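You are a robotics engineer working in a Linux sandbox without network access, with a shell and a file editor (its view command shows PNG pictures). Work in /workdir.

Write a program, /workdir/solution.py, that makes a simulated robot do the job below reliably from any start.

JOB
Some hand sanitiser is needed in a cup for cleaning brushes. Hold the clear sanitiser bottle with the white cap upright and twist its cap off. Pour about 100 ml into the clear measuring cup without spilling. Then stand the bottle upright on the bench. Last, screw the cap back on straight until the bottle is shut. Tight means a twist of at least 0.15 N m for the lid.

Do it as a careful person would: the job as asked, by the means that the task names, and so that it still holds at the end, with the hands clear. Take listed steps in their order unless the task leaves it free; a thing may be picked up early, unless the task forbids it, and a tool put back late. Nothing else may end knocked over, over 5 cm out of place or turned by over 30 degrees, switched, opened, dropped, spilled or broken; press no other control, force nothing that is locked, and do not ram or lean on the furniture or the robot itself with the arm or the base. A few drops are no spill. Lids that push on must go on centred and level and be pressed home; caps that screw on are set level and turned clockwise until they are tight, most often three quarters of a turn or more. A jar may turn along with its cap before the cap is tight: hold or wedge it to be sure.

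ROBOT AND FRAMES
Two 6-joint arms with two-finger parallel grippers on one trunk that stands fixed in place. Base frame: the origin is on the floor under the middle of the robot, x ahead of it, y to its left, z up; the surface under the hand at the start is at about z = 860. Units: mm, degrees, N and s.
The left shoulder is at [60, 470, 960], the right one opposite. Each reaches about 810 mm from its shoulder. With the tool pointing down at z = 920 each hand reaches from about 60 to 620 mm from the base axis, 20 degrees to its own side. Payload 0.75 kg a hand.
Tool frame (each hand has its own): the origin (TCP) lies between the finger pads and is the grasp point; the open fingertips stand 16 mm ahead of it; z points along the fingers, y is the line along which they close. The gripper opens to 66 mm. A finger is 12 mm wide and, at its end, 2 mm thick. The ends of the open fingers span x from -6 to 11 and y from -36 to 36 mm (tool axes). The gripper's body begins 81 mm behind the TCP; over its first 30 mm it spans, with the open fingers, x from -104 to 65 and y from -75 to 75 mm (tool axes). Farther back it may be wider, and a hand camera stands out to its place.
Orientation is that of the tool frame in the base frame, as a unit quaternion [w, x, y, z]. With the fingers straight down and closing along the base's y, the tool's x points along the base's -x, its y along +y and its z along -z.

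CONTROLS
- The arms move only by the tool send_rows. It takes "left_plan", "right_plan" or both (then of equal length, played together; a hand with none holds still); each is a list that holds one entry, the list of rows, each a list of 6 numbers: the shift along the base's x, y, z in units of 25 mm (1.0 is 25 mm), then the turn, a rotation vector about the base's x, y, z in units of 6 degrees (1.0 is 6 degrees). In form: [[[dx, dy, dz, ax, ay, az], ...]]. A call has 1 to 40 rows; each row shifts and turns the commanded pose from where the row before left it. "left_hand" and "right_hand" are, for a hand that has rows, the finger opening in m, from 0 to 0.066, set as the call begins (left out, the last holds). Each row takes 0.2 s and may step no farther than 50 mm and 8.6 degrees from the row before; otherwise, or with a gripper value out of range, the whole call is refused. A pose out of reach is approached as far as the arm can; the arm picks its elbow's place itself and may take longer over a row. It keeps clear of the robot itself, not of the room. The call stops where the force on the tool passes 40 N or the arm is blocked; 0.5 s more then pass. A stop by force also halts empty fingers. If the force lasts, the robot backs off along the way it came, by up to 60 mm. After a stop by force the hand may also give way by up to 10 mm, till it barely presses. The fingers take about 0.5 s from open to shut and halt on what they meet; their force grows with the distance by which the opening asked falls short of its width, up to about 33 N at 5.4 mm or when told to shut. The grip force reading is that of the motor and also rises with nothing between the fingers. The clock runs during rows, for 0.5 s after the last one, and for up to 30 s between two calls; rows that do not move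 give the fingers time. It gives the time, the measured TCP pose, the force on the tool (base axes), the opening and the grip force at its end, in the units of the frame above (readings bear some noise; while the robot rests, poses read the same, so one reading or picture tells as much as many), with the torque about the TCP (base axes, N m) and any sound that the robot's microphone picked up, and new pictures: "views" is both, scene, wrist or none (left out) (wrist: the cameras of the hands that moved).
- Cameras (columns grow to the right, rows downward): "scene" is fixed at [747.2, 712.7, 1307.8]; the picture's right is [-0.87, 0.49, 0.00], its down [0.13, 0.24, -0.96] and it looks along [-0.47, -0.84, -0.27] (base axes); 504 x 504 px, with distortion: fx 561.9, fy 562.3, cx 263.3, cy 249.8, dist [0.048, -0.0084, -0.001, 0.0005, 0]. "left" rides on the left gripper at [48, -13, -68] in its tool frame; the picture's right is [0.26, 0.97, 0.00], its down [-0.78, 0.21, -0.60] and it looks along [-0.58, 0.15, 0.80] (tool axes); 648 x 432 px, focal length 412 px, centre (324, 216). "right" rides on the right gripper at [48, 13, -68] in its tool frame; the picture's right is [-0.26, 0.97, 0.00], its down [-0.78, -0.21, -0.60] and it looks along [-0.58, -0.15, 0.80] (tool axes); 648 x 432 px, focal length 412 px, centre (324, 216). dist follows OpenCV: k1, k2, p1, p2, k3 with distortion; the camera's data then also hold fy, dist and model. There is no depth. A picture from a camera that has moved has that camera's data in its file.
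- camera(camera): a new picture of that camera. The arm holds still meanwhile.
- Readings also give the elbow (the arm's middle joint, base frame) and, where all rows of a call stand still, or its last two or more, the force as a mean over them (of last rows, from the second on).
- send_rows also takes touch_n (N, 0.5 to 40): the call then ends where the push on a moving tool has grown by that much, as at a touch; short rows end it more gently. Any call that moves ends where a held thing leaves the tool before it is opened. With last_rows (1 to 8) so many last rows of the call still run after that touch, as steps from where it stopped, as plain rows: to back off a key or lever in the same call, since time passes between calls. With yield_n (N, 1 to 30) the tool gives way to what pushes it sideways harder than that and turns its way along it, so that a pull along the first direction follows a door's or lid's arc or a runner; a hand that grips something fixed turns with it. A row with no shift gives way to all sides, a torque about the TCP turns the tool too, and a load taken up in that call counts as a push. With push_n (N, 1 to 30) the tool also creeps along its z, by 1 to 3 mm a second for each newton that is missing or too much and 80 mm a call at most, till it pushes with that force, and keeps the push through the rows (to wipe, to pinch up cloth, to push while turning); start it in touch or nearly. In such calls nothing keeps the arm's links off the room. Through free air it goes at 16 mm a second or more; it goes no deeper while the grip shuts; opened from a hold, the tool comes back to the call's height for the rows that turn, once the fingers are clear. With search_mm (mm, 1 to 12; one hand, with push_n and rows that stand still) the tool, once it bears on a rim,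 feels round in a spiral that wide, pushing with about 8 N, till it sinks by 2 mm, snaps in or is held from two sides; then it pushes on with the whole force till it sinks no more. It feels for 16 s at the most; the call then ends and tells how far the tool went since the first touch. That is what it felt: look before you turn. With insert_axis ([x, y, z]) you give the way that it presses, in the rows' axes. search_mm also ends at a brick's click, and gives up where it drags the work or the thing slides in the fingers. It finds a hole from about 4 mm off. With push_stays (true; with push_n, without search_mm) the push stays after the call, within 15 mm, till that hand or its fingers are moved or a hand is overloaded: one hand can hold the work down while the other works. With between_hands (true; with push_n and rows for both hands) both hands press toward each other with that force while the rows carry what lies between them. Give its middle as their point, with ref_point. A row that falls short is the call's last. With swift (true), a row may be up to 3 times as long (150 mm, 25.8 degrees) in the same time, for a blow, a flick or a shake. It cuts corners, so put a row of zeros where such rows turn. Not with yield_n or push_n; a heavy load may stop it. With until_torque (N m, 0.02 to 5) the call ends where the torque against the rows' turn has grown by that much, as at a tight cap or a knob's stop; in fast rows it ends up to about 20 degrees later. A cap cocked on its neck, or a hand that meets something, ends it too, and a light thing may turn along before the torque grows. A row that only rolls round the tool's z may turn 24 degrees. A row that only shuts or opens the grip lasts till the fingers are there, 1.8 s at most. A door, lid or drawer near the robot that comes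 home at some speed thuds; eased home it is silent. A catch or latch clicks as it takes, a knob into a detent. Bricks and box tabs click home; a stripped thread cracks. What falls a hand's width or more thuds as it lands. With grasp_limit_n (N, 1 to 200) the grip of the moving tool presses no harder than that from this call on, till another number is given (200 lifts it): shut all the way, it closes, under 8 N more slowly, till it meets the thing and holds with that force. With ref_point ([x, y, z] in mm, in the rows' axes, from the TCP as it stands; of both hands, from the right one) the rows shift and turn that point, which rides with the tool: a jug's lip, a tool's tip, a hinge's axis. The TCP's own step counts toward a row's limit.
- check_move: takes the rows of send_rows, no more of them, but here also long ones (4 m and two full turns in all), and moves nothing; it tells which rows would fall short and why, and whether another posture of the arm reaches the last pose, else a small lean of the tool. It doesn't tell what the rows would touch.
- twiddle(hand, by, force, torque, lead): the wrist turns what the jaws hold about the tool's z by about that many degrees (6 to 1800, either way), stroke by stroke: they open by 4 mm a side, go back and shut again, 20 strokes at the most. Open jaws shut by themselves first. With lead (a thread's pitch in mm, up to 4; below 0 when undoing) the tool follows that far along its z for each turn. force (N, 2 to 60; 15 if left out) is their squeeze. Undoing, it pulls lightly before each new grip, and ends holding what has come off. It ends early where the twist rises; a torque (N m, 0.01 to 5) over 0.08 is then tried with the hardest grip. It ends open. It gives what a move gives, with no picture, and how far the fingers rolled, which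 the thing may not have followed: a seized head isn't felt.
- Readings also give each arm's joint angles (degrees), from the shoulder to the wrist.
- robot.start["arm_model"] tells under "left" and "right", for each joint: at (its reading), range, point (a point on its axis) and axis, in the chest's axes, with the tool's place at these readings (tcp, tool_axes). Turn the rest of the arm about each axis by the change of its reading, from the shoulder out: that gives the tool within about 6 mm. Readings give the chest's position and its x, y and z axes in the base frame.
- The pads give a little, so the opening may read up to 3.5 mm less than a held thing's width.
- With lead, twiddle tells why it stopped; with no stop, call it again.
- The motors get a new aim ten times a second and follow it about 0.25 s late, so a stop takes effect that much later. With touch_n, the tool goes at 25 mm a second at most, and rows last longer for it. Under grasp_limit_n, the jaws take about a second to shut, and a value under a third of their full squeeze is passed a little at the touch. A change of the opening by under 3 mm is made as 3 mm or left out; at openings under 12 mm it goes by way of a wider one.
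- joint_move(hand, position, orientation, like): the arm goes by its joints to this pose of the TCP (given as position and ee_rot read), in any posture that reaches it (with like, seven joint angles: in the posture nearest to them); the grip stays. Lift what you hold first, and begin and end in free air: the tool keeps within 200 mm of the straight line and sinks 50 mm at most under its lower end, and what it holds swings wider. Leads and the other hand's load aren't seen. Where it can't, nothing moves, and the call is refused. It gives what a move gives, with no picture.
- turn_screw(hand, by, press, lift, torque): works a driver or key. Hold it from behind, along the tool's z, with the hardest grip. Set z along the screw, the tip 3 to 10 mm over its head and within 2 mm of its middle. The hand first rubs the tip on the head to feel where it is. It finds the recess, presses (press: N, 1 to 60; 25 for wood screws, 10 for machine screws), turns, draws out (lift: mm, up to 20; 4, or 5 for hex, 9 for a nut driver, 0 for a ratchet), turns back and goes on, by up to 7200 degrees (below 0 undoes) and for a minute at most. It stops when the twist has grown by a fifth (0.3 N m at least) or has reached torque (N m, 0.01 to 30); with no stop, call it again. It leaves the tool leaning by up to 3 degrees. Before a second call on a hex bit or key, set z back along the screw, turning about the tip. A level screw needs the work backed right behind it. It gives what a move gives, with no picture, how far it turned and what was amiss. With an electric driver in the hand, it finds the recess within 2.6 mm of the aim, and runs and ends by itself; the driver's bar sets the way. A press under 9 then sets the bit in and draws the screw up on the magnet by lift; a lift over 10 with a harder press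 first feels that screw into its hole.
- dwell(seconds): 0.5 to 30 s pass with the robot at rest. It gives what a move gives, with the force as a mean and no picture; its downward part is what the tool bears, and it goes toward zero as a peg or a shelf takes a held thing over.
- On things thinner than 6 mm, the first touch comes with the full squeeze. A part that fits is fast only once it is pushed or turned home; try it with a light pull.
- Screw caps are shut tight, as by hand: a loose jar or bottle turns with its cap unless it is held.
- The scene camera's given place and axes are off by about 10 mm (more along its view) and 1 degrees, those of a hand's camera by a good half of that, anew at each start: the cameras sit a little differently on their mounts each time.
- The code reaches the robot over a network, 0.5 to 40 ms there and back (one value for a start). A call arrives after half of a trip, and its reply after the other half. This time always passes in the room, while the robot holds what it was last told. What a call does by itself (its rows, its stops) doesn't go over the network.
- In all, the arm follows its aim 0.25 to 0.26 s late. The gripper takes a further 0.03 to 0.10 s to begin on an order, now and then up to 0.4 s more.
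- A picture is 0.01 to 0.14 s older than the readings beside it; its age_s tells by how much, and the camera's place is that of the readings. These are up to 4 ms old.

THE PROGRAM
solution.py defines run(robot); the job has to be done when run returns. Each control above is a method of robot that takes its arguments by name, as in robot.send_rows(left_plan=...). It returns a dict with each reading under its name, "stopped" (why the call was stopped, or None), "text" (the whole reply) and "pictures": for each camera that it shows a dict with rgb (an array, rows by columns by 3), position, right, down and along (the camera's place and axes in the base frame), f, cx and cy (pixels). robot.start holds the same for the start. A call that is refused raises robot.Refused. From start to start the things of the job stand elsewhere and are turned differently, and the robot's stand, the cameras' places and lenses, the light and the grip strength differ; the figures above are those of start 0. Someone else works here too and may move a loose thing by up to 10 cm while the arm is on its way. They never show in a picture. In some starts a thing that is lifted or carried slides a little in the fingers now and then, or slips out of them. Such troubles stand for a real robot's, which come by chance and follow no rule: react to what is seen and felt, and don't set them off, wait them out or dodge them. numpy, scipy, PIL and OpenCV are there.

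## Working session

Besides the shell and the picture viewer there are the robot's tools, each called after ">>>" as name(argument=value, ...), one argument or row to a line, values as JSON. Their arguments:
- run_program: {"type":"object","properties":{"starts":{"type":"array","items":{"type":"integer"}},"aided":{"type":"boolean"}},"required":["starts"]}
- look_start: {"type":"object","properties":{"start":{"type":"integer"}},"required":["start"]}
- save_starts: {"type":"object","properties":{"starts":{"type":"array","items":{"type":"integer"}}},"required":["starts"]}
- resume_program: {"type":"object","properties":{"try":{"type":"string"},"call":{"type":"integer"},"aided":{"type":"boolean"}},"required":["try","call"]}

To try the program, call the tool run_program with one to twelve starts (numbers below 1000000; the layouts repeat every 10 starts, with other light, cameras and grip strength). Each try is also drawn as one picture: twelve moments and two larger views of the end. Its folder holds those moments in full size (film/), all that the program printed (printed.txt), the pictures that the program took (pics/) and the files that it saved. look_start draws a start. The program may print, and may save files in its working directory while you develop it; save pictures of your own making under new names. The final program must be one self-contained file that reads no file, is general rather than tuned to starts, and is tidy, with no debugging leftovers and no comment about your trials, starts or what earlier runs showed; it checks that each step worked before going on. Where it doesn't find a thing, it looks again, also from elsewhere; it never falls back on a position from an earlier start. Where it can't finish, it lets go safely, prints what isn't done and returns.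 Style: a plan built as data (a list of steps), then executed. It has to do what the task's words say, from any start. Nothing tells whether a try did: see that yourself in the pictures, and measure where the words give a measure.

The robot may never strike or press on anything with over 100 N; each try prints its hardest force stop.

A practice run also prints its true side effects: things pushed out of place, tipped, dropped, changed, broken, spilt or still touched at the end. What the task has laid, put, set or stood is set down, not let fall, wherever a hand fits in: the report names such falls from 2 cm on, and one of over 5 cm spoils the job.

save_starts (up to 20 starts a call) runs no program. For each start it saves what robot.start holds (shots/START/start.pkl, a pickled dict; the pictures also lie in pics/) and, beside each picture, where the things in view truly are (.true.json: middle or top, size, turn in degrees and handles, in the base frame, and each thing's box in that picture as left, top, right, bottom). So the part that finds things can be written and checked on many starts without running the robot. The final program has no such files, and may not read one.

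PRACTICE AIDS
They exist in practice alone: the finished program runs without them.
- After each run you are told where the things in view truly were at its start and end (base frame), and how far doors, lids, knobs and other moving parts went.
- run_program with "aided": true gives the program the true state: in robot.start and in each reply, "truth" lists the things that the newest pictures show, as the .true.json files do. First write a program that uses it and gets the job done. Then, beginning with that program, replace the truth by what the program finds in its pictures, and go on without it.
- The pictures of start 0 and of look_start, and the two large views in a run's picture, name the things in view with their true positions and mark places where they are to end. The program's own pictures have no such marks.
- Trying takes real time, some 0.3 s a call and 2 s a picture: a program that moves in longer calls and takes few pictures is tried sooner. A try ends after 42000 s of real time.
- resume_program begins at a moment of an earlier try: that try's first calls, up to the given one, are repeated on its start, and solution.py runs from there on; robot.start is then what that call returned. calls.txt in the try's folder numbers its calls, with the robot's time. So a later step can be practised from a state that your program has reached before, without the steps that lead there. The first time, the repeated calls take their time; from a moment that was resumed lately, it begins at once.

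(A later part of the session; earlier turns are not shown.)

```bash
cd /workdir && ls && wc -l src/*.py && cat src/0_head.py src/a_geometry.py src/b_calib.py
```

```text
__pycache__
bak
build.py
dev_solution.py
devlib.py
dv.py
exp1.py
exp2.py
exp3.py
exp4.py
fake.py
final.py
fing.pkl
fing.py
fitm.py
harness.py
lg.py
lgs.py
main.py
mont.py
pics
plot.py
runs
sfm.py
shots
solution.py
src
start0
survey_design.py
survey_opt.py
t1.py
t10.py
t11.py
t12.py
t13.py
t14.py
t15.py
t16.py
t17.py
t18.py
t19.py
t2.py
t20.py
t21.py
t22.py
t23.npy
t23.py
t24.py
t25.py
t3.py
t4.py
t5.py
t6.py
t7.py
t8.py
t9.py
t_cal.py
tr.py
view
   21 src/0_head.py
  143 src/a_geometry.py
  261 src/b_calib.py
  107 src/c_edges.py
  136 src/d_find.py
  166 src/e_motion.py
  258 src/f_plan.py
  465 src/g_steps.py
   52 src/h_run.py
    3 src/z_dev.py
 1612 total
"""Uncap a sanitiser bottle, pour 100 ml into the clear measuring cup, stand it down and cap it.

Lengths are in mm and angles in degrees, in the robot's base frame.
"""
import collections
import math

import cv2
import numpy as np
from scipy import linalg, ndimage, sparse, spatial
from scipy.spatial.transform import Rotation

BENCH = 860.0
BOTTLE_RADIUS, BOTTLE_HEIGHT, MOUTH_RADIUS = 28.0, 178.0, 12.0
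RING_HEIGHT = 160.7  # of the white ring on the bottle's neck
CAP_RADIUS, CAP_HEIGHT, SHUT_HEIGHT = 14.0, 16.0, 181.0
THREAD_PITCH = 6.0
SEATED = 4.5  # how much higher than shut the cap sits before its thread takes
CUP_RADIUS, CUP_HEIGHT = 40.0, 95.0
CUP_BORE, CUP_FLARE, CUP_FLOOR = 31.0, 0.075, 2.0  # inner radius at the foot, its growth with height, floor
DOSE = 100.0  # ml
# ---------------------------------------------------------------- geometry

UP = np.array([0.0, 0.0, 1.0])


def turn(vector):
    """Rotation matrix of a rotation vector given in degrees."""
    return cv2.Rodrigues(np.radians(np.asarray(vector, float)))[0]


def turn_of(matrix):
    """Rotation vector, in degrees, of a rotation matrix."""
    return np.degrees(Rotation.from_matrix(matrix).as_rotvec())


def about_y(angle):
    c, s = math.cos(math.radians(angle)), math.sin(math.radians(angle))
    return np.array([[c, 0, s], [0, 1, 0], [-s, 0, c]])


def about_z(angle):
    c, s = math.cos(math.radians(angle)), math.sin(math.radians(angle))
    return np.array([[c, -s, 0], [s, c, 0], [0, 0, 1]])


def unit(v):
    return v / (np.linalg.norm(v, axis=-1, keepdims=True) + 1e-12)


def heading_of(v):
    return math.degrees(math.atan2(v[1], v[0]))


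def toward(heading):
    return about_z(heading)[:, 0]


def angle_between(a, b):
    return math.degrees(math.acos(np.clip(unit(a) @ unit(b), -1, 1)))


def align(a, b):
    """The least rotation that takes direction a to direction b."""
    axis = np.cross(a, b)
    return turn(axis / (np.linalg.norm(axis) + 1e-12) * angle_between(a, b))


def cross_matrices(v):
    m = np.zeros(v.shape[:-1] + (3, 3))
    m[..., 0, 1], m[..., 0, 2], m[..., 1, 2] = -v[..., 2], v[..., 1], -v[..., 0]
    return m - np.swapaxes(m, -1, -2)


class Pose:
    """A place p and axes R."""

    def __init__(self, p, R=None):
        self.p = np.array(p, float)
        self.R = np.eye(3) if R is None else R

    def __mul__(self, other):
        return Pose(self.p + self.R @ other.p, self.R @ other.R)

    def inverse(self):
        return Pose(-self.R.T @ self.p, self.R.T)

    def to_world(self, points):
        return np.asarray(points) @ self.R.T + self.p

    def to_local(self, points):
        return (np.asarray(points) - self.p) @ self.R

    def shifted(self, by):
        return Pose(self.p + by, self.R)

    def turned(self, rotation, about):
        return Pose(about + rotation @ (self.p - about), rotation @ self.R)

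    def step_to(self, other):
        """Shift (mm) and turn (degrees) that lead to the other pose."""
        return np.r_[other.p - self.p, turn_of(other.R @ self.R.T)]

    def stepped(self, step):
        return Pose(self.p + step[:3], turn(step[3:]) @ self.R)


def tool_axes(heading, pitch, roll=0.0):
    """Axes of a tool that points along a heading, pitched down from level and rolled."""
    return about_z(heading) @ about_y(90 + pitch) @ about_z(roll)


# ---------------------------------------------------------------- kinematics

SIDE = {"left": -1, "right": 1}
OTHER = {"left": "right", "right": "left"}
SHOULDER = {"left": np.array([60.0, 470.0, 960.0]), "right": np.array([60.0, -470.0, 960.0])}
UPPER_ARM = np.array([59.55, 0.0, 300.0])
FOREARM = 300.0
WRIST_TO_TCP = 200.0
JOINT_LOW = np.array([-175, -104, 2, -175, -105, -175])
JOINT_HIGH = np.array([175, 70, 178, 175, 126, 175])


def chain(hand, q):
    """A point on each joint's axis, the axes, and the tool's pose at joint angles q."""
    shoulder = SHOULDER[hand]
    upper = about_z(q[0]) @ about_y(q[1])
    elbow = shoulder + upper @ UPPER_ARM
    fore = upper @ about_y(q[2]) @ about_z(q[3])
    wrist = elbow + fore[:, 2] * FOREARM
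    R = fore @ about_y(q[4]) @ about_z(q[5])
    points = np.array([shoulder, shoulder, elbow, wrist, wrist, wrist])
    axes = np.array([UP, upper[:, 1], upper[:, 1], fore[:, 2], fore[:, 1], R[:, 2]])
    return points, axes, Pose(wrist + R[:, 2] * WRIST_TO_TCP, R)


def forward(hand, q):
    return chain(hand, q)[2]


def joints_for(hand, pose, near=None):
    """Elbow-up joint angles for a tool pose, or None where it is out of reach."""
    d = pose.p - pose.R[:, 2] * WRIST_TO_TCP - SHOULDER[hand]
    upper = np.linalg.norm(UPPER_ARM)
    crook = math.degrees(math.atan2(UPPER_ARM[0], UPPER_ARM[2]))
    cosine = (d @ d - upper ** 2 - FOREARM ** 2) / (2 * upper * FOREARM)
    if abs(cosine) > 1:
        return None
    bend = math.acos(cosine)
    lean = math.atan2(math.hypot(d[0], d[1]), d[2])
    lean -= math.atan2(FOREARM * math.sin(bend), upper + FOREARM * cosine)
    arm = [heading_of(d), math.degrees(lean) - crook, math.degrees(bend) + crook]
    M = (about_z(arm[0]) @ about_y(arm[1] + arm[2])).T @ pose.R
    wrist = np.degrees([math.atan2(M[1, 2], M[0, 2]), math.acos(np.clip(M[2, 2], -1, 1)),
                        math.atan2(M[2, 1], -M[2, 0])])
    flipped = (wrist * [1, -1, 1] + [360, 180, 360]) % 360 - 180
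    forearm_roll = 0.0 if near is None else near[3]
    return np.r_[arm, min((wrist, flipped), key=lambda w: abs(w[0] - forearm_roll))]


def joint_room(q):
    """Degrees left to the nearest joint limit."""
    return -np.inf if q is None else min((q - JOINT_LOW).min(), (JOINT_HIGH - q).min())
# ---------------------------------------------------------------- pictures and self-calibration

# The two corners of each open fingertip in the right tool's frame; the left hand is its mirror image.
TIP_CORNERS = np.array([[7.1, -33.1, 17.4], [-3.0, -32.8, 16.8], [7.1, 33.2, 17.6], [-2.7, 32.7, 16.7]])


class View:
    """One picture of a hand's camera. read is the camera's pose as reported, pose the calibrated one."""

    def __init__(self, hand, picture, joints):
        self.hand, self.joints = hand, joints
        self.rgb = np.ascontiguousarray(picture["rgb"])
        self.f = picture["f"]
        self.centre = np.array([picture["cx"], picture["cy"]], float) - 0.5
        if picture.get("dist") is not None:
            K = np.array([[self.f, 0, self.centre[0]], [0, picture.get("fy", self.f), self.centre[1]], [0, 0, 1]])
            square = K.copy()
            square[1, 1] = self.f
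            self.rgb = cv2.undistort(self.rgb, K, np.asarray(picture["dist"], float), None, square)
        u, _, vt = np.linalg.svd(np.c_[picture["right"], picture["down"], picture["along"]])
        self.read = self.pose = Pose(picture["position"], u @ vt)
        self.stray = np.zeros(6)
        self.free = np.ones(self.rgb.shape[:2], np.uint8)

    def find_features(self):
        grey = (0.6 * self.rgb.min(2) + 0.4 * self.rgb.mean(2)).astype(np.uint8)
        sift = cv2.SIFT_create(nfeatures=1000, contrastThreshold=0.015, enable_precise_upscale=True)
        keys, looks = sift.detectAndCompute(grey, cv2.erode(self.free, np.ones((9, 9))))
        looks = np.zeros((0, 128), np.float32) if looks is None else looks
        self.looks = np.sqrt(looks / (looks.sum(1, keepdims=True) + 1e-6))
        self.spots = (np.array([k.pt for k in keys]).reshape(-1, 2) - self.centre) / self.f

    def project(self, points):
        c = self.pose.to_local(points)
        return c[..., :2] / np.maximum(c[..., 2:], 1e-3) * self.f + self.centre

    def rays(self, pixels):
        x = (np.asarray(pixels, float) - self.centre) / self.f
        return unit(np.concatenate([x, np.ones(x.shape[:-1] + (1,))], -1) @ self.pose.R.T)

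    def shades(self, blur, colour):
        """The blurred picture in one mix of colours, about 1 on the bench and NaN where a finger is in the way."""
        shades = cv2.GaussianBlur(self.rgb @ np.float32(colour), (0, 0), blur)
        shades /= np.percentile(self.rgb[::4, ::4, 1], 80) + 1
        shades[self.free == 0] = np.nan
        return shades

    def sample(self, image, points):
        """An image's values where the points fall in this view, NaN outside it."""
        pixels = self.project(points).astype(np.float32)
        flat = pixels.reshape(-1, 2)
        padded = np.resize(flat, (len(flat) // 1024 + 1, 1024, 2))
        values = cv2.remap(image, padded, None, cv2.INTER_LINEAR, borderValue=(np.nan,) * 4)
        return values.reshape((-1,) + image.shape[2:])[:len(flat)].reshape(pixels.shape[:-1] + image.shape[2:])


def find_fingers(views):
    """What stays dark in all views of one hand: the pixels free of it, and the fingertips' corners."""
    mirror = SIDE[views[0].hand]
    grey = np.max([v.rgb.min(2) for v in views], 0)[:, ::mirror]
    dark = (grey < np.percentile(grey, [8, 65]).mean()).astype(np.uint8)
    outlines = sorted(cv2.findContours(dark, cv2.RETR_EXTERNAL, cv2.CHAIN_APPROX_NONE)[0], key=cv2.contourArea)[-2:]
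    free = cv2.erode(cv2.drawContours(np.ones_like(dark), outlines, -1, 0, -1), np.ones((9, 9)))
    outlines.sort(key=lambda outline: outline[:, 0, 0].mean())
    corners = []
    for outline, ahead, way in zip(outlines, ((0.3, -1), (-0.85, -0.5)), (-1, 1)):
        outline = outline[:, 0].astype(np.float32)
        outline = np.roll(outline, -np.argmax(outline @ ahead), 0)[::way]
        edges = []
        for a, b in ((-80, -12), (6, 26), (50, 120)):
            dx, dy, x, y = cv2.fitLine(outline[a:b], cv2.DIST_HUBER, 0, 0.01, 0.01).ravel()
            outward = np.array([-dy, dx]) * np.sign((outline[b] - outline[a]) @ (dx, dy)) * way
            edges.append([*outward, -outward @ (x, y) - 0.45])
        corners += [np.cross(a, b) for a, b in zip(edges, edges[1:])]
    corners = np.array(corners)[:, :2] / np.array(corners)[:, 2:]
    if mirror < 0:
        corners[:, 0] = grey.shape[1] - 1 - corners[:, 0]
    return np.ascontiguousarray(free[:, ::mirror]), corners


def matches(a, b):
    """Index pairs of the features that two views share."""
    if a.pose.R[:, 2] @ b.pose.R[:, 2] < 0.45 or min(len(a.spots), len(b.spots)) < 10:
        return []
    alike = a.looks @ b.looks.T
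    i, j = np.arange(len(alike)), alike.argmax(1)
    best, mutual = alike[i, j], alike.argmax(0)[j] == i
    alike[i, j] = -1
    keep = mutual & (1 - best < 0.64 * (1 - alike.max(1)))
    i, j = i[keep], j[keep]
    rays_a, rays_b = a.rays(a.spots[i] * a.f + a.centre), b.rays(b.spots[j] * b.f + b.centre)
    keep = np.abs(np.cross(rays_a, rays_b) @ unit(b.pose.p - a.pose.p + 1e-6)) < 0.15
    i, j = i[keep], j[keep]
    if len(i) < 10:
        return []
    _, inliers = cv2.findEssentialMat(a.spots[i], b.spots[j], np.eye(3), cv2.RANSAC, 0.999, 1.2 / a.f)
    if inliers is None or inliers.sum() < 9 or inliers.mean() < 0.5:
        return []
    keep = inliers.ravel() > 0
    return list(zip(i[keep], j[keep]))


def lens_slope(c):
    """Derivative of the picture's coordinates (as tangents) by points c in the camera's frame."""
    slope = np.zeros((len(c), 2, 3))
    slope[:, 0, 0] = slope[:, 1, 1] = 1
    slope[:, :, 2] = -c[:, :2] / c[:, 2:]
    return slope / c[:, 2, None, None]


class Calibration:
    """Finds, by bundle adjustment, each joint's zero error and how each camera really sits."""

    SLOTS = {"left": slice(0, 12), "right": slice(12, 24)}
    SPREAD = np.array(2 * [0.7, 0.7, 1, 2, 2, 2, 4, 4, 7, 0.35, 0.35, 0.35])
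    STRAY_SPREAD = np.array([0.5, 0.5, 0.5, 0.08, 0.08, 0.08])

    def __init__(self, mounts):
        self.mounts = mounts
        self.errors = np.zeros(24)
        self.lift = np.zeros(3)  # brings the bench, as it is seen, to its height
        self.views, self.links = [], []
        self.free, self.tips = {}, {}

    def joint_errors(self, hand):
        return self.errors[self.SLOTS[hand]][:6]

    def _mount_error(self, hand):
        error = self.errors[self.SLOTS[hand]][6:]
        return Pose(error[:3], turn(error[3:]))

    def camera(self, hand):
        """The camera's pose in its tool's frame."""
        return self.mounts[hand] * self._mount_error(hand)

    def true_pose(self, hand, joints, read):
        """Where something that rides on the hand is, given where it is read to be."""
        tool = forward(hand, joints + self.joint_errors(hand)).shifted(self.lift)
        return tool * forward(hand, joints).inverse() * read

    def place(self, view):
        """Set the view's pose from the errors; return its derivative by them (mm and radians)."""
        pose = self.true_pose(view.hand, view.joints, view.read)
        view.pose = (pose * self._mount_error(view.hand)).stepped(view.stray)
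        points, axes, _ = chain(view.hand, view.joints + self.joint_errors(view.hand))
        by_joints = np.radians(np.c_[np.cross(axes, pose.p - points), axes].T)
        return np.c_[by_joints, linalg.block_diag(pose.R, np.radians(pose.R))]

    def add(self, views):
        """Take in views of both hands with open fingers."""
        for hand in SIDE:
            own = [v for v in self.views + views if v.hand == hand]
            self.free[hand], corners = find_fingers(own)
            self.tips[hand] = (corners - own[0].centre) / own[0].f
        for view in views:
            view.free = self.free[view.hand]
            view.find_features()
            self.place(view)
            n = len(self.views)
            for k, other in enumerate(self.views):
                self.links += [((n, i), (k, j)) for i, j in matches(view, other)]
            self.views.append(view)

    def _tracks(self):
        root = {}

        def find(x):
            while root.setdefault(x, x) != x:
                root[x] = x = root[root[x]]
            return x

        for a, b in self.links:
            root[find(a)] = find(b)
        groups = {}
        for x in list(root):
            groups.setdefault(find(x), []).append(x)
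        return [g for g in groups.values() if len({k for k, _ in g}) == len(g)]

    def _fingertip_terms(self, size, scale):
        """Weighted misses of the fingertips' corners, and their derivative by the errors."""
        misses, slopes = [], []
        for hand, seen in self.tips.items():
            c = self.camera(hand).to_local(TIP_CORNERS * [1, SIDE[hand], 1])
            miss = c[:, :2] / c[:, 2:] - seen
            weight = ((2 * scale / 400) ** 2 + (miss ** 2).sum(1, keepdims=True)) ** -0.5
            by_mount = np.concatenate([-lens_slope(c), lens_slope(c) @ np.radians(cross_matrices(c))], 2)
            slope = np.zeros((8, size))
            slope[:, self.SLOTS[hand]][:, 6:] = (by_mount * weight[:, None]).reshape(8, 6)
            misses.append((miss * weight).ravel())
            slopes.append(slope)
        return np.concatenate(misses), np.concatenate(slopes)

    def solve(self, rounds=18):
        """Robust Gauss-Newton on the errors, a small stray pose per view, and the points.

        Returns how many sightings of the points fit.
        """
        views, tracks = self.views, self._tracks()
        if len(tracks) < 20:
            return 0
        seen_in = np.array([k for track in tracks for k, _ in track])
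        which = np.repeat(np.arange(len(tracks)), [len(track) for track in tracks])
        spots = np.array([views[k].spots[i] for track in tracks for k, i in track])
        focal = np.array([v.f for v in views])[seen_in, None]
        first = np.flatnonzero(np.r_[True, np.diff(which) > 0])
        home_p = np.array([v.pose.p for v in views])[seen_in[first]]
        home_R = np.array([v.pose.R for v in views])[seen_in[first]]
        X = np.c_[spots[first], np.full(len(tracks), 1 / 800)]  # direction and inverse depth from home
        n, size = len(views), 24 + 6 * len(views)
        prior = np.r_[self.SPREAD, np.tile(self.STRAY_SPREAD, n)] ** -2.0
        rows = np.arange(2 * len(spots)).reshape(-1, 2, 1)

        def spread_out(blocks, index, count):
            width = blocks.shape[2]
            r, c = np.broadcast_arrays(rows, index[:, None, None] * width + np.arange(width))
            return sparse.csr_matrix((blocks.ravel(), (r.ravel(), c.ravel())), (rows.size, count * width))

        for k in range(rounds):
            slopes = np.zeros((6 * n, size))
            for i, v in enumerate(views):
                slopes[6 * i:6 * i + 6, self.SLOTS[v.hand]] = self.place(v)
            slopes[:, 24:] = np.diag(np.tile([1, 1, 1] + 3 * [math.radians(1)], n))
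            P = np.array([v.pose.p for v in views])[seen_in]
            R = np.array([v.pose.R for v in views])[seen_in]
            basis = np.concatenate([home_R[which][:, :, :2], (home_p[which] - P)[:, :, None]], 2)
            d = np.einsum("nij,nj->ni", basis, X[which]) + home_R[which][:, :, 2]
            c = np.einsum("nji,nj->ni", R, d)
            c[:, 2] = np.maximum(c[:, 2], 0.02)
            miss = (c[:, :2] / c[:, 2:] - spots) * focal
            distance = np.linalg.norm(miss, axis=1)
            scale = max(0.5, 40 * 0.65 ** k)
            weight = (scale ** 2 + distance ** 2) ** -0.5
            by_d = lens_slope(c) * (focal[:, 0] * weight)[:, None, None] @ R.transpose(0, 2, 1)
            by_point = by_d @ basis
            by_view = np.concatenate([-by_d * X[which, 2, None, None], by_d @ cross_matrices(d)], 2)
            A, B = spread_out(by_view, seen_in, n), spread_out(by_point, which, len(X))
            residual = (miss * weight[:, None]).ravel()
            own = np.add.reduceat(by_point.transpose(0, 2, 1) @ by_point, first) + np.diag([1e-2, 1e-2, 1e4])
            own = np.linalg.inv(own)
            own_inverse = sparse.bsr_matrix((own, np.arange(len(X)), np.arange(len(X) + 1)))
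            shared = A.T @ B
            tip_miss, tip_slope = self._fingertip_terms(size, scale)
            H = slopes.T @ (A.T @ A - shared @ own_inverse @ shared.T).toarray() @ slopes
            H += np.diag(prior) + tip_slope.T @ tip_slope
            g = slopes.T @ (A.T @ residual - shared @ (own_inverse @ (B.T @ residual)))
            g += prior * np.r_[self.errors, np.ravel([v.stray for v in views])] + tip_slope.T @ tip_miss
            step = -np.linalg.solve(H, g) * (k >= 2)
            X -= (own_inverse @ (B.T @ residual + shared.T @ (slopes @ step))).reshape(-1, 3)
            X[:, 2] = np.clip(X[:, 2], 1e-5, 1 / 60)
            self.errors += step[:24]
            for v, change in zip(views, step[24:].reshape(-1, 6)):
                v.stray = v.stray + change
        good = distance < 1.2
        sure = (np.bincount(which, good) >= 3) & (np.sqrt(own[:, 2, 2]) / X[:, 2] ** 2 < 6)
        points = home_p + np.einsum("nij,nj->ni", home_R, np.c_[X[:, :2], np.ones(len(X))]) / X[:, 2:]
        on_bench = sure & (np.abs(points - [480, 0, BENCH]) < [270, 400, 15]).all(1)
        if on_bench.sum() > 10:
            self.lift[2] += BENCH - np.median(points[on_bench, 2])
        for v in views:
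            self.place(v)
        return int(good.sum())
```

```bash
cd /workdir && cat src/c_edges.py src/d_find.py
```

```text
# ---------------------------------------------------------------- outlines of round things

# An outline is a list of points on a thing's circles or sides, a row each: radius, height,
# azimuth from the camera's side, 1 for a side, and the expected contrast
# (1: brighter inside, -1: darker inside, 0: either).
GREY, WHITENESS, REDNESS = (0.33, 0.34, 0.33), (0.0, 0.2, 0.8), (1.0, 0.3, -0.3)


def arc(radius, height, contrast, first=-180, last=180, count=24):
    azimuths = first + (np.arange(count) + 0.5) * (last - first) / count
    return np.array([[radius, height, a, 0, contrast] for a in azimuths], float)


def sides(low, high, contrast, count=6):
    """Both sides of a cone between two (radius, height) pairs."""
    return np.array([[r, z, a, 1, contrast] for r, z in np.linspace(low, high, count) for a in (-90, 90)], float)


def trace(view, outline, centres, axis=UP):
    """The outline's points for each centre, and outward steps of one pixel across it."""
    radius, height, azimuth, is_side = outline.T[:4]
    centres, axis = np.reshape(centres, (-1, 1, 3)), np.reshape(axis, (-1, 1, 3))
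    eye = view.pose.p - centres
    rise = (eye * axis).sum(2)
    flat = eye - rise[..., None] * axis
    distance = np.linalg.norm(flat, axis=-1) + 1e-6
    near = flat / distance[..., None]
    across = np.cross(axis, near)
    azimuth = np.radians(azimuth) + 0 * distance
    if is_side.any():
        flare = np.polyfit(height[is_side > 0], radius[is_side > 0], 1)
        grazing = np.arccos(np.clip(np.polyval(flare, rise) / distance, -1, 1))
        azimuth = np.where(is_side, np.sign(azimuth) * grazing, azimuth)
    cos, sin = np.cos(azimuth)[..., None], np.sin(azimuth)[..., None]
    outward = cos * near + sin * across
    points = centres + radius[:, None] * outward + height[:, None] * axis
    rays = points - view.pose.p
    normals = unit(np.cross(np.where(is_side[:, None], axis, cos * across - sin * near), rays))
    normals *= np.sign((normals * outward).sum(-1, keepdims=True))
    return points, normals * (rays @ view.pose.R[:, 2:]) / view.f


def signed(contrast, expected):
    return np.where(expected == 0, np.abs(contrast), contrast * expected)


def evidence(views, look, centres, reach, axis=UP):
    """For each centre, how well (up to 1) the outline lies on edges within reach mm, over the views."""
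    outline, axis = look.outline, np.broadcast_to(axis, centres.shape)
    total, count = np.zeros(len(centres)), np.zeros(len(centres))
    for view in views:
        middle = view.project(centres + axis * outline[:, 1].mean())
        inside = np.flatnonzero((np.abs(middle - view.centre) < view.centre + 20).all(1))
        if len(inside):
            distance = np.median(np.linalg.norm(centres[inside] - view.pose.p, axis=1))
            shades = view.shades(max(0.8, 0.6 * reach * view.f / distance), look.colour)
            points, normals = trace(view, outline, centres[inside], axis[inside])
            normals = unit(normals) * reach
            contrast = view.sample(shades, points - normals) - view.sample(shades, points + normals)
            total[inside] += np.nansum(np.tanh(signed(contrast, outline[:, 4]) / look.faint), 1) / len(outline)
            count[inside] += np.isfinite(contrast).mean(1)
    return total / (count + 0.15 * len(views))


def grid(centre, half, step):
    """Points round a centre, so far to either side along each axis."""
    axes = [np.arange(-(h // step), h // step + 1) * step for h in half]
    return np.stack(np.meshgrid(*axes, indexing="ij"), -1).reshape(-1, 3) + centre


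def peaks(centres, scores, apart, count):
    """The best centres with their scores, none within so many mm of a better one."""
    found, scores = [], scores.copy()
    while len(found) < count and np.isfinite(scores).any():
        k = np.argmax(scores)
        found.append((scores[k], centres[k]))
        scores[np.linalg.norm(centres - centres[k], axis=1) < apart] = -np.inf
    return found


def fit(views, look, model, start, spread, usual):
    """Numbers near start, and about spread from usual, for which model(numbers) = (centre, axis) suits the edges."""
    x, spread, outline = np.array(start, float), np.array(spread, float), look.outline
    images = [view.shades(0.9, look.colour) for view in views]
    for pixels in (4, 3, 2, 2):
        steps = np.arange(-pixels - 1.5, pixels + 1.6, 0.5)
        slopes, misses, weights = [], [], []
        for view, image in zip(views, images):
            (points,), (normals,) = trace(view, outline, *model(x))
            profile = view.sample(image, points[:, None] + steps[:, None] * normals[:, None])
            seen = np.isfinite(profile).all(1)
            edge = signed(profile[seen, :-4] - profile[seen, 4:], outline[seen, 4:])
            k = np.argmax(edge[:, 1:-1] * np.exp(-0.5 * (steps[3:-3] / pixels) ** 2), 1) + 1
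            before, peak, after = (edge[np.arange(len(k)), k + i] for i in (-1, 0, 1))
            nudge = np.clip((after - before) / (2 * np.maximum(2 * peak - before - after, 1e-6)), -1, 1)
            moved = np.array([trace(view, outline, *model(x + 0.1 * e))[0][0] - points for e in np.eye(len(x))]) / 0.1
            slopes.append(((moved * normals).sum(2) / ((normals ** 2).sum(1) + 1e-9)).T[seen])
            misses.append(steps[k + 2] + 0.5 * nudge)
            weights.append(np.clip(3 * peak / look.faint - 0.5, 0, 1))
        slopes, misses, weights = (np.concatenate(a) for a in (slopes, misses, weights))
        step = np.zeros(len(x))
        for scale in (pixels, 1.5, 0.7, 0.7):
            weighted = slopes.T * weights / (scale ** 2 + (misses - slopes @ step) ** 2) / 4
            step = np.linalg.solve(weighted @ slopes + np.diag(spread ** -2.0),
                                   weighted @ misses + (usual - x) / spread ** 2)
        x += step
    return x
# ---------------------------------------------------------------- finding the things

# How a thing looks: its outline, the colours and contrast that show it, the step to search in,
# and the least evidence that counts as having found it.
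Look = collections.namedtuple("Look", "outline colour faint step enough")


def ring(height, facing):
    """The white neck ring, seen from above (facing 1) or from below (-1)."""
    return np.r_[arc(13.7, height - facing, 1, -80, 80, 10), arc(13.7, height + facing, 1, 100, 260, 10),
                 arc(10.7, height + facing, -1, count=16)]


BOTTLE_FOOT = arc(27, 0, -1, -70, 70, 8)
SHUT_BOTTLE = Look(np.r_[arc(13.5, SHUT_HEIGHT, 1, count=16), BOTTLE_FOOT], WHITENESS, 0.08, 6, 0.48)
OPEN_BOTTLE = Look(np.r_[ring(RING_HEIGHT, 1)[::2], BOTTLE_FOOT], WHITENESS, 0.08, 3, 0.4)
RING_FROM_ABOVE = Look(ring(RING_HEIGHT, 1), WHITENESS, 0.08, 2, 0.5)
RING_FROM_BELOW = Look(ring(RING_HEIGHT, -1), GREY, 0.05, 2, 0.45)
CAP_FROM_BELOW = Look(np.r_[ring(RING_HEIGHT, -1)[10:], arc(13.7, SHUT_HEIGHT, 1, -70, 70, 10),
                            sides((CAP_RADIUS, 167), (CAP_RADIUS, 179), 1, 5)], GREY, 0.08, 2.5, 0.57)
CAP_TOP = Look(arc(13.5, 0, 1), WHITENESS, 0.06, 2.5, 0.74)
HELD_CAP = Look(np.r_[arc(13.4, -0.5, 0, 80, 280, 20), arc(12.5, 0, -1, -55, 55, 8), arc(13.6, -1, 1, -55, 55, 8),
                      arc(CAP_RADIUS, -15, 0, -65, 65, 14)], REDNESS, 0.04, 1, 0.55)
CUP = Look(np.r_[sides((33, 15), (39, 85), -1, 7), arc(39.5, CUP_HEIGHT, -1, 110, 250, 6),
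                 arc(39.5, CUP_HEIGHT, 1, -70, 70, 8), arc(32, 0, -1, -60, 60, 6)], GREY, 0.05, 5, 0.38)


def candidates(views, look, near, half, rise=3.0):
    """The likeliest places, as (evidence, centre), within half mm of a point and about its height."""
    centres = grid(near, [*np.broadcast_to(half, 2), 0], look.step)
    found = []
    for _, centre in peaks(centres, evidence(views, look, centres, 0.6 * look.step), 25, 4):
        fine = grid(centre, [look.step, look.step, rise], look.step / 3)
        centre = fine[np.argmax(evidence(views, look, fine, 0.4 * look.step))]
        centre = fit(views, look, lambda x: (x, UP), centre, [3, 3, rise], np.r_[centre[:2], near[2]])
        found.append((evidence(views, look, centre[None], 0.4 * look.step)[0], centre))
    return sorted(found, key=lambda candidate: -candidate[0])


def locate(views, look, near, half, rise=3.0):
    """Where a thing is, or None. The clear cup is told from opaque ones by casting no shadow."""
    for score, centre in candidates(views, look, near, half, rise):
        DEBUG('locate', [k for k, v in globals().items() if v is look], '%.2f' % score, centre, centre - near)  #D
        if score > look.enough and not (look is CUP and shadow(views, centre) > 0.16):
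            return centre
    return None


def shadow(views, foot):
    """By what share the bench is darker just before a cup's foot than farther from it."""
    shares = []
    for view in views:
        light = view.shades(1.5, GREY)
        close, far = (view.sample(light, trace(view, arc(r, 0, 0, -50, 50, 9), foot)[0][0]) for r in (39, 75))
        shares += [1 - a / b for a, b in zip(close, far) if np.isfinite(a + b) and b > 0.5]
    return np.median(shares) if shares else 0.0


def find_held(view, look, tool, model, usual, trials, spread):
    """The pose in the tool's frame, model(numbers), of a thing that the hand holds; None if it is not seen."""
    def placed(numbers):
        pose = tool * model(numbers)
        return pose.p, pose.R[:, 2]

    def score(several, reach):
        centres, axes = np.array([placed(numbers) for numbers in several]).swapaxes(0, 1)
        return evidence([view], look, centres, reach * look.step, axes)

    fits = [fit([view], look, placed, numbers, spread, usual) for _, numbers in peaks(trials, score(trials, 0.6), 3, 4)]
    scores = score(fits, 0.4)
    DEBUG('held %.2f' % scores.max(), fits[np.argmax(scores)])  #D
    return model(fits[np.argmax(scores)]) if scores.max() > look.enough else None


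def bottle_in_hand(view, tool):
    """The bottle's foot in the level tool that holds it; it may have slid and swivelled between the pads."""
    def model(numbers):
        height, swivel, sideways, ahead = numbers
        return Pose([0, sideways, ahead], about_y(swivel - 90)) * Pose(-UP * height)

    trials = np.insert(grid([115, 0, 0], [27, 24, 3], 1.5), 3, 0, 1)
    return find_held(view, RING_FROM_BELOW, tool, model, [GRIP_HEIGHT, 0, 0, 0], trials, [15, 6, 3, 3])


def cap_in_hand(view, tool):
    """The top of the cap in the tool that holds it from above."""
    def model(numbers):
        return Pose(numbers[:3], about_y(180 + numbers[3]))

    trials = np.concatenate([np.insert(grid([1, 0, 4], [9, 1, 8], 1), 3, tilt, 1) for tilt in range(-20, 21, 10)])
    return find_held(view, HELD_CAP, tool, model, [1, 0, CAP_GRIP, 0], trials, [5, 2, 5, 10])


def volume_in_cup(level):
    """The ml under a level so high over the bench."""
    low, high = CUP_BORE + CUP_FLARE * CUP_FLOOR, CUP_BORE + CUP_FLARE * level
    return math.pi * max(0.0, level - CUP_FLOOR) * (low ** 2 + low * high + high ** 2) / 3000


def read_cup(view, empty, cup, least):
    """The ml in the cup, known to be least or more, or None: its surface has turned the picture blue-grey."""
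    levels = [level for level in np.arange(1.0, 70, 0.25) if volume_in_cup(level) >= least]
    change = view.shades(0.8, REDNESS) / (empty.shades(0.8, REDNESS) + 0.05 if empty else 1)
    scores = []
    for level in levels:
        points, normals = trace(view, arc(CUP_BORE + CUP_FLARE * level, level, -1, count=48), cup)
        step = 1.3 * unit(normals[0])
        edge = np.tanh((view.sample(change, points[0] + step) - view.sample(change, points[0] - step)) / 0.06)
        scores.append(np.nan_to_num(edge).mean())
    k = np.argmax(scores)
    DEBUG('level %.2f@%.1f' % (scores[k], levels[k]))  #D
    return volume_in_cup(levels[k]) if scores[k] > 0.4 else None


def map_bench(views, known):
    """Clear spots on the bench, and cylinders (x, y, radius, top) round all that stands there but the known."""
    cells = grid([480, 0, BENCH], [330, 620, 0], 10)
    light = []
    for view in views:
        seen = view.sample(np.where(view.free, cv2.GaussianBlur(np.float32(view.rgb.max(2)), (0, 0), 2), np.nan), cells)
        light.append(seen / np.nanpercentile(seen, 65))
    cells = cells.reshape(len(np.unique(cells[:, 0])), -1, 3)
    light = np.ma.median(np.ma.masked_invalid(light), 0).filled(np.nan).reshape(cells.shape[:2])
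    light /= ndimage.percentile_filter(np.nan_to_num(light, nan=0.9), 75, 19)
    dark = ndimage.binary_opening(light < 0.9, np.ones((3, 3)))
    for foot in known:
        dark &= np.linalg.norm(cells - foot, axis=2) > 70
    bare = ndimage.binary_opening(np.isfinite(light) & ~dark, np.ones((5, 5)))
    spots = cells[::3, ::3][ndimage.distance_transform_edt(np.pad(bare, 1))[1:-1:3, 1:-1:3] > 4.5]
    left, others = dark & (np.cumsum(bare, 0) > 3), []
    depth = 10 * ndimage.distance_transform_edt(left)
    while left.any():
        k = np.unravel_index(np.argmax(depth * left), left.shape)
        others.append([*cells[k][:2], depth[k] + 12, BENCH + 140])
        left &= np.linalg.norm(cells - cells[k], axis=2) > depth[k] + 22
    return list(spots), others
```

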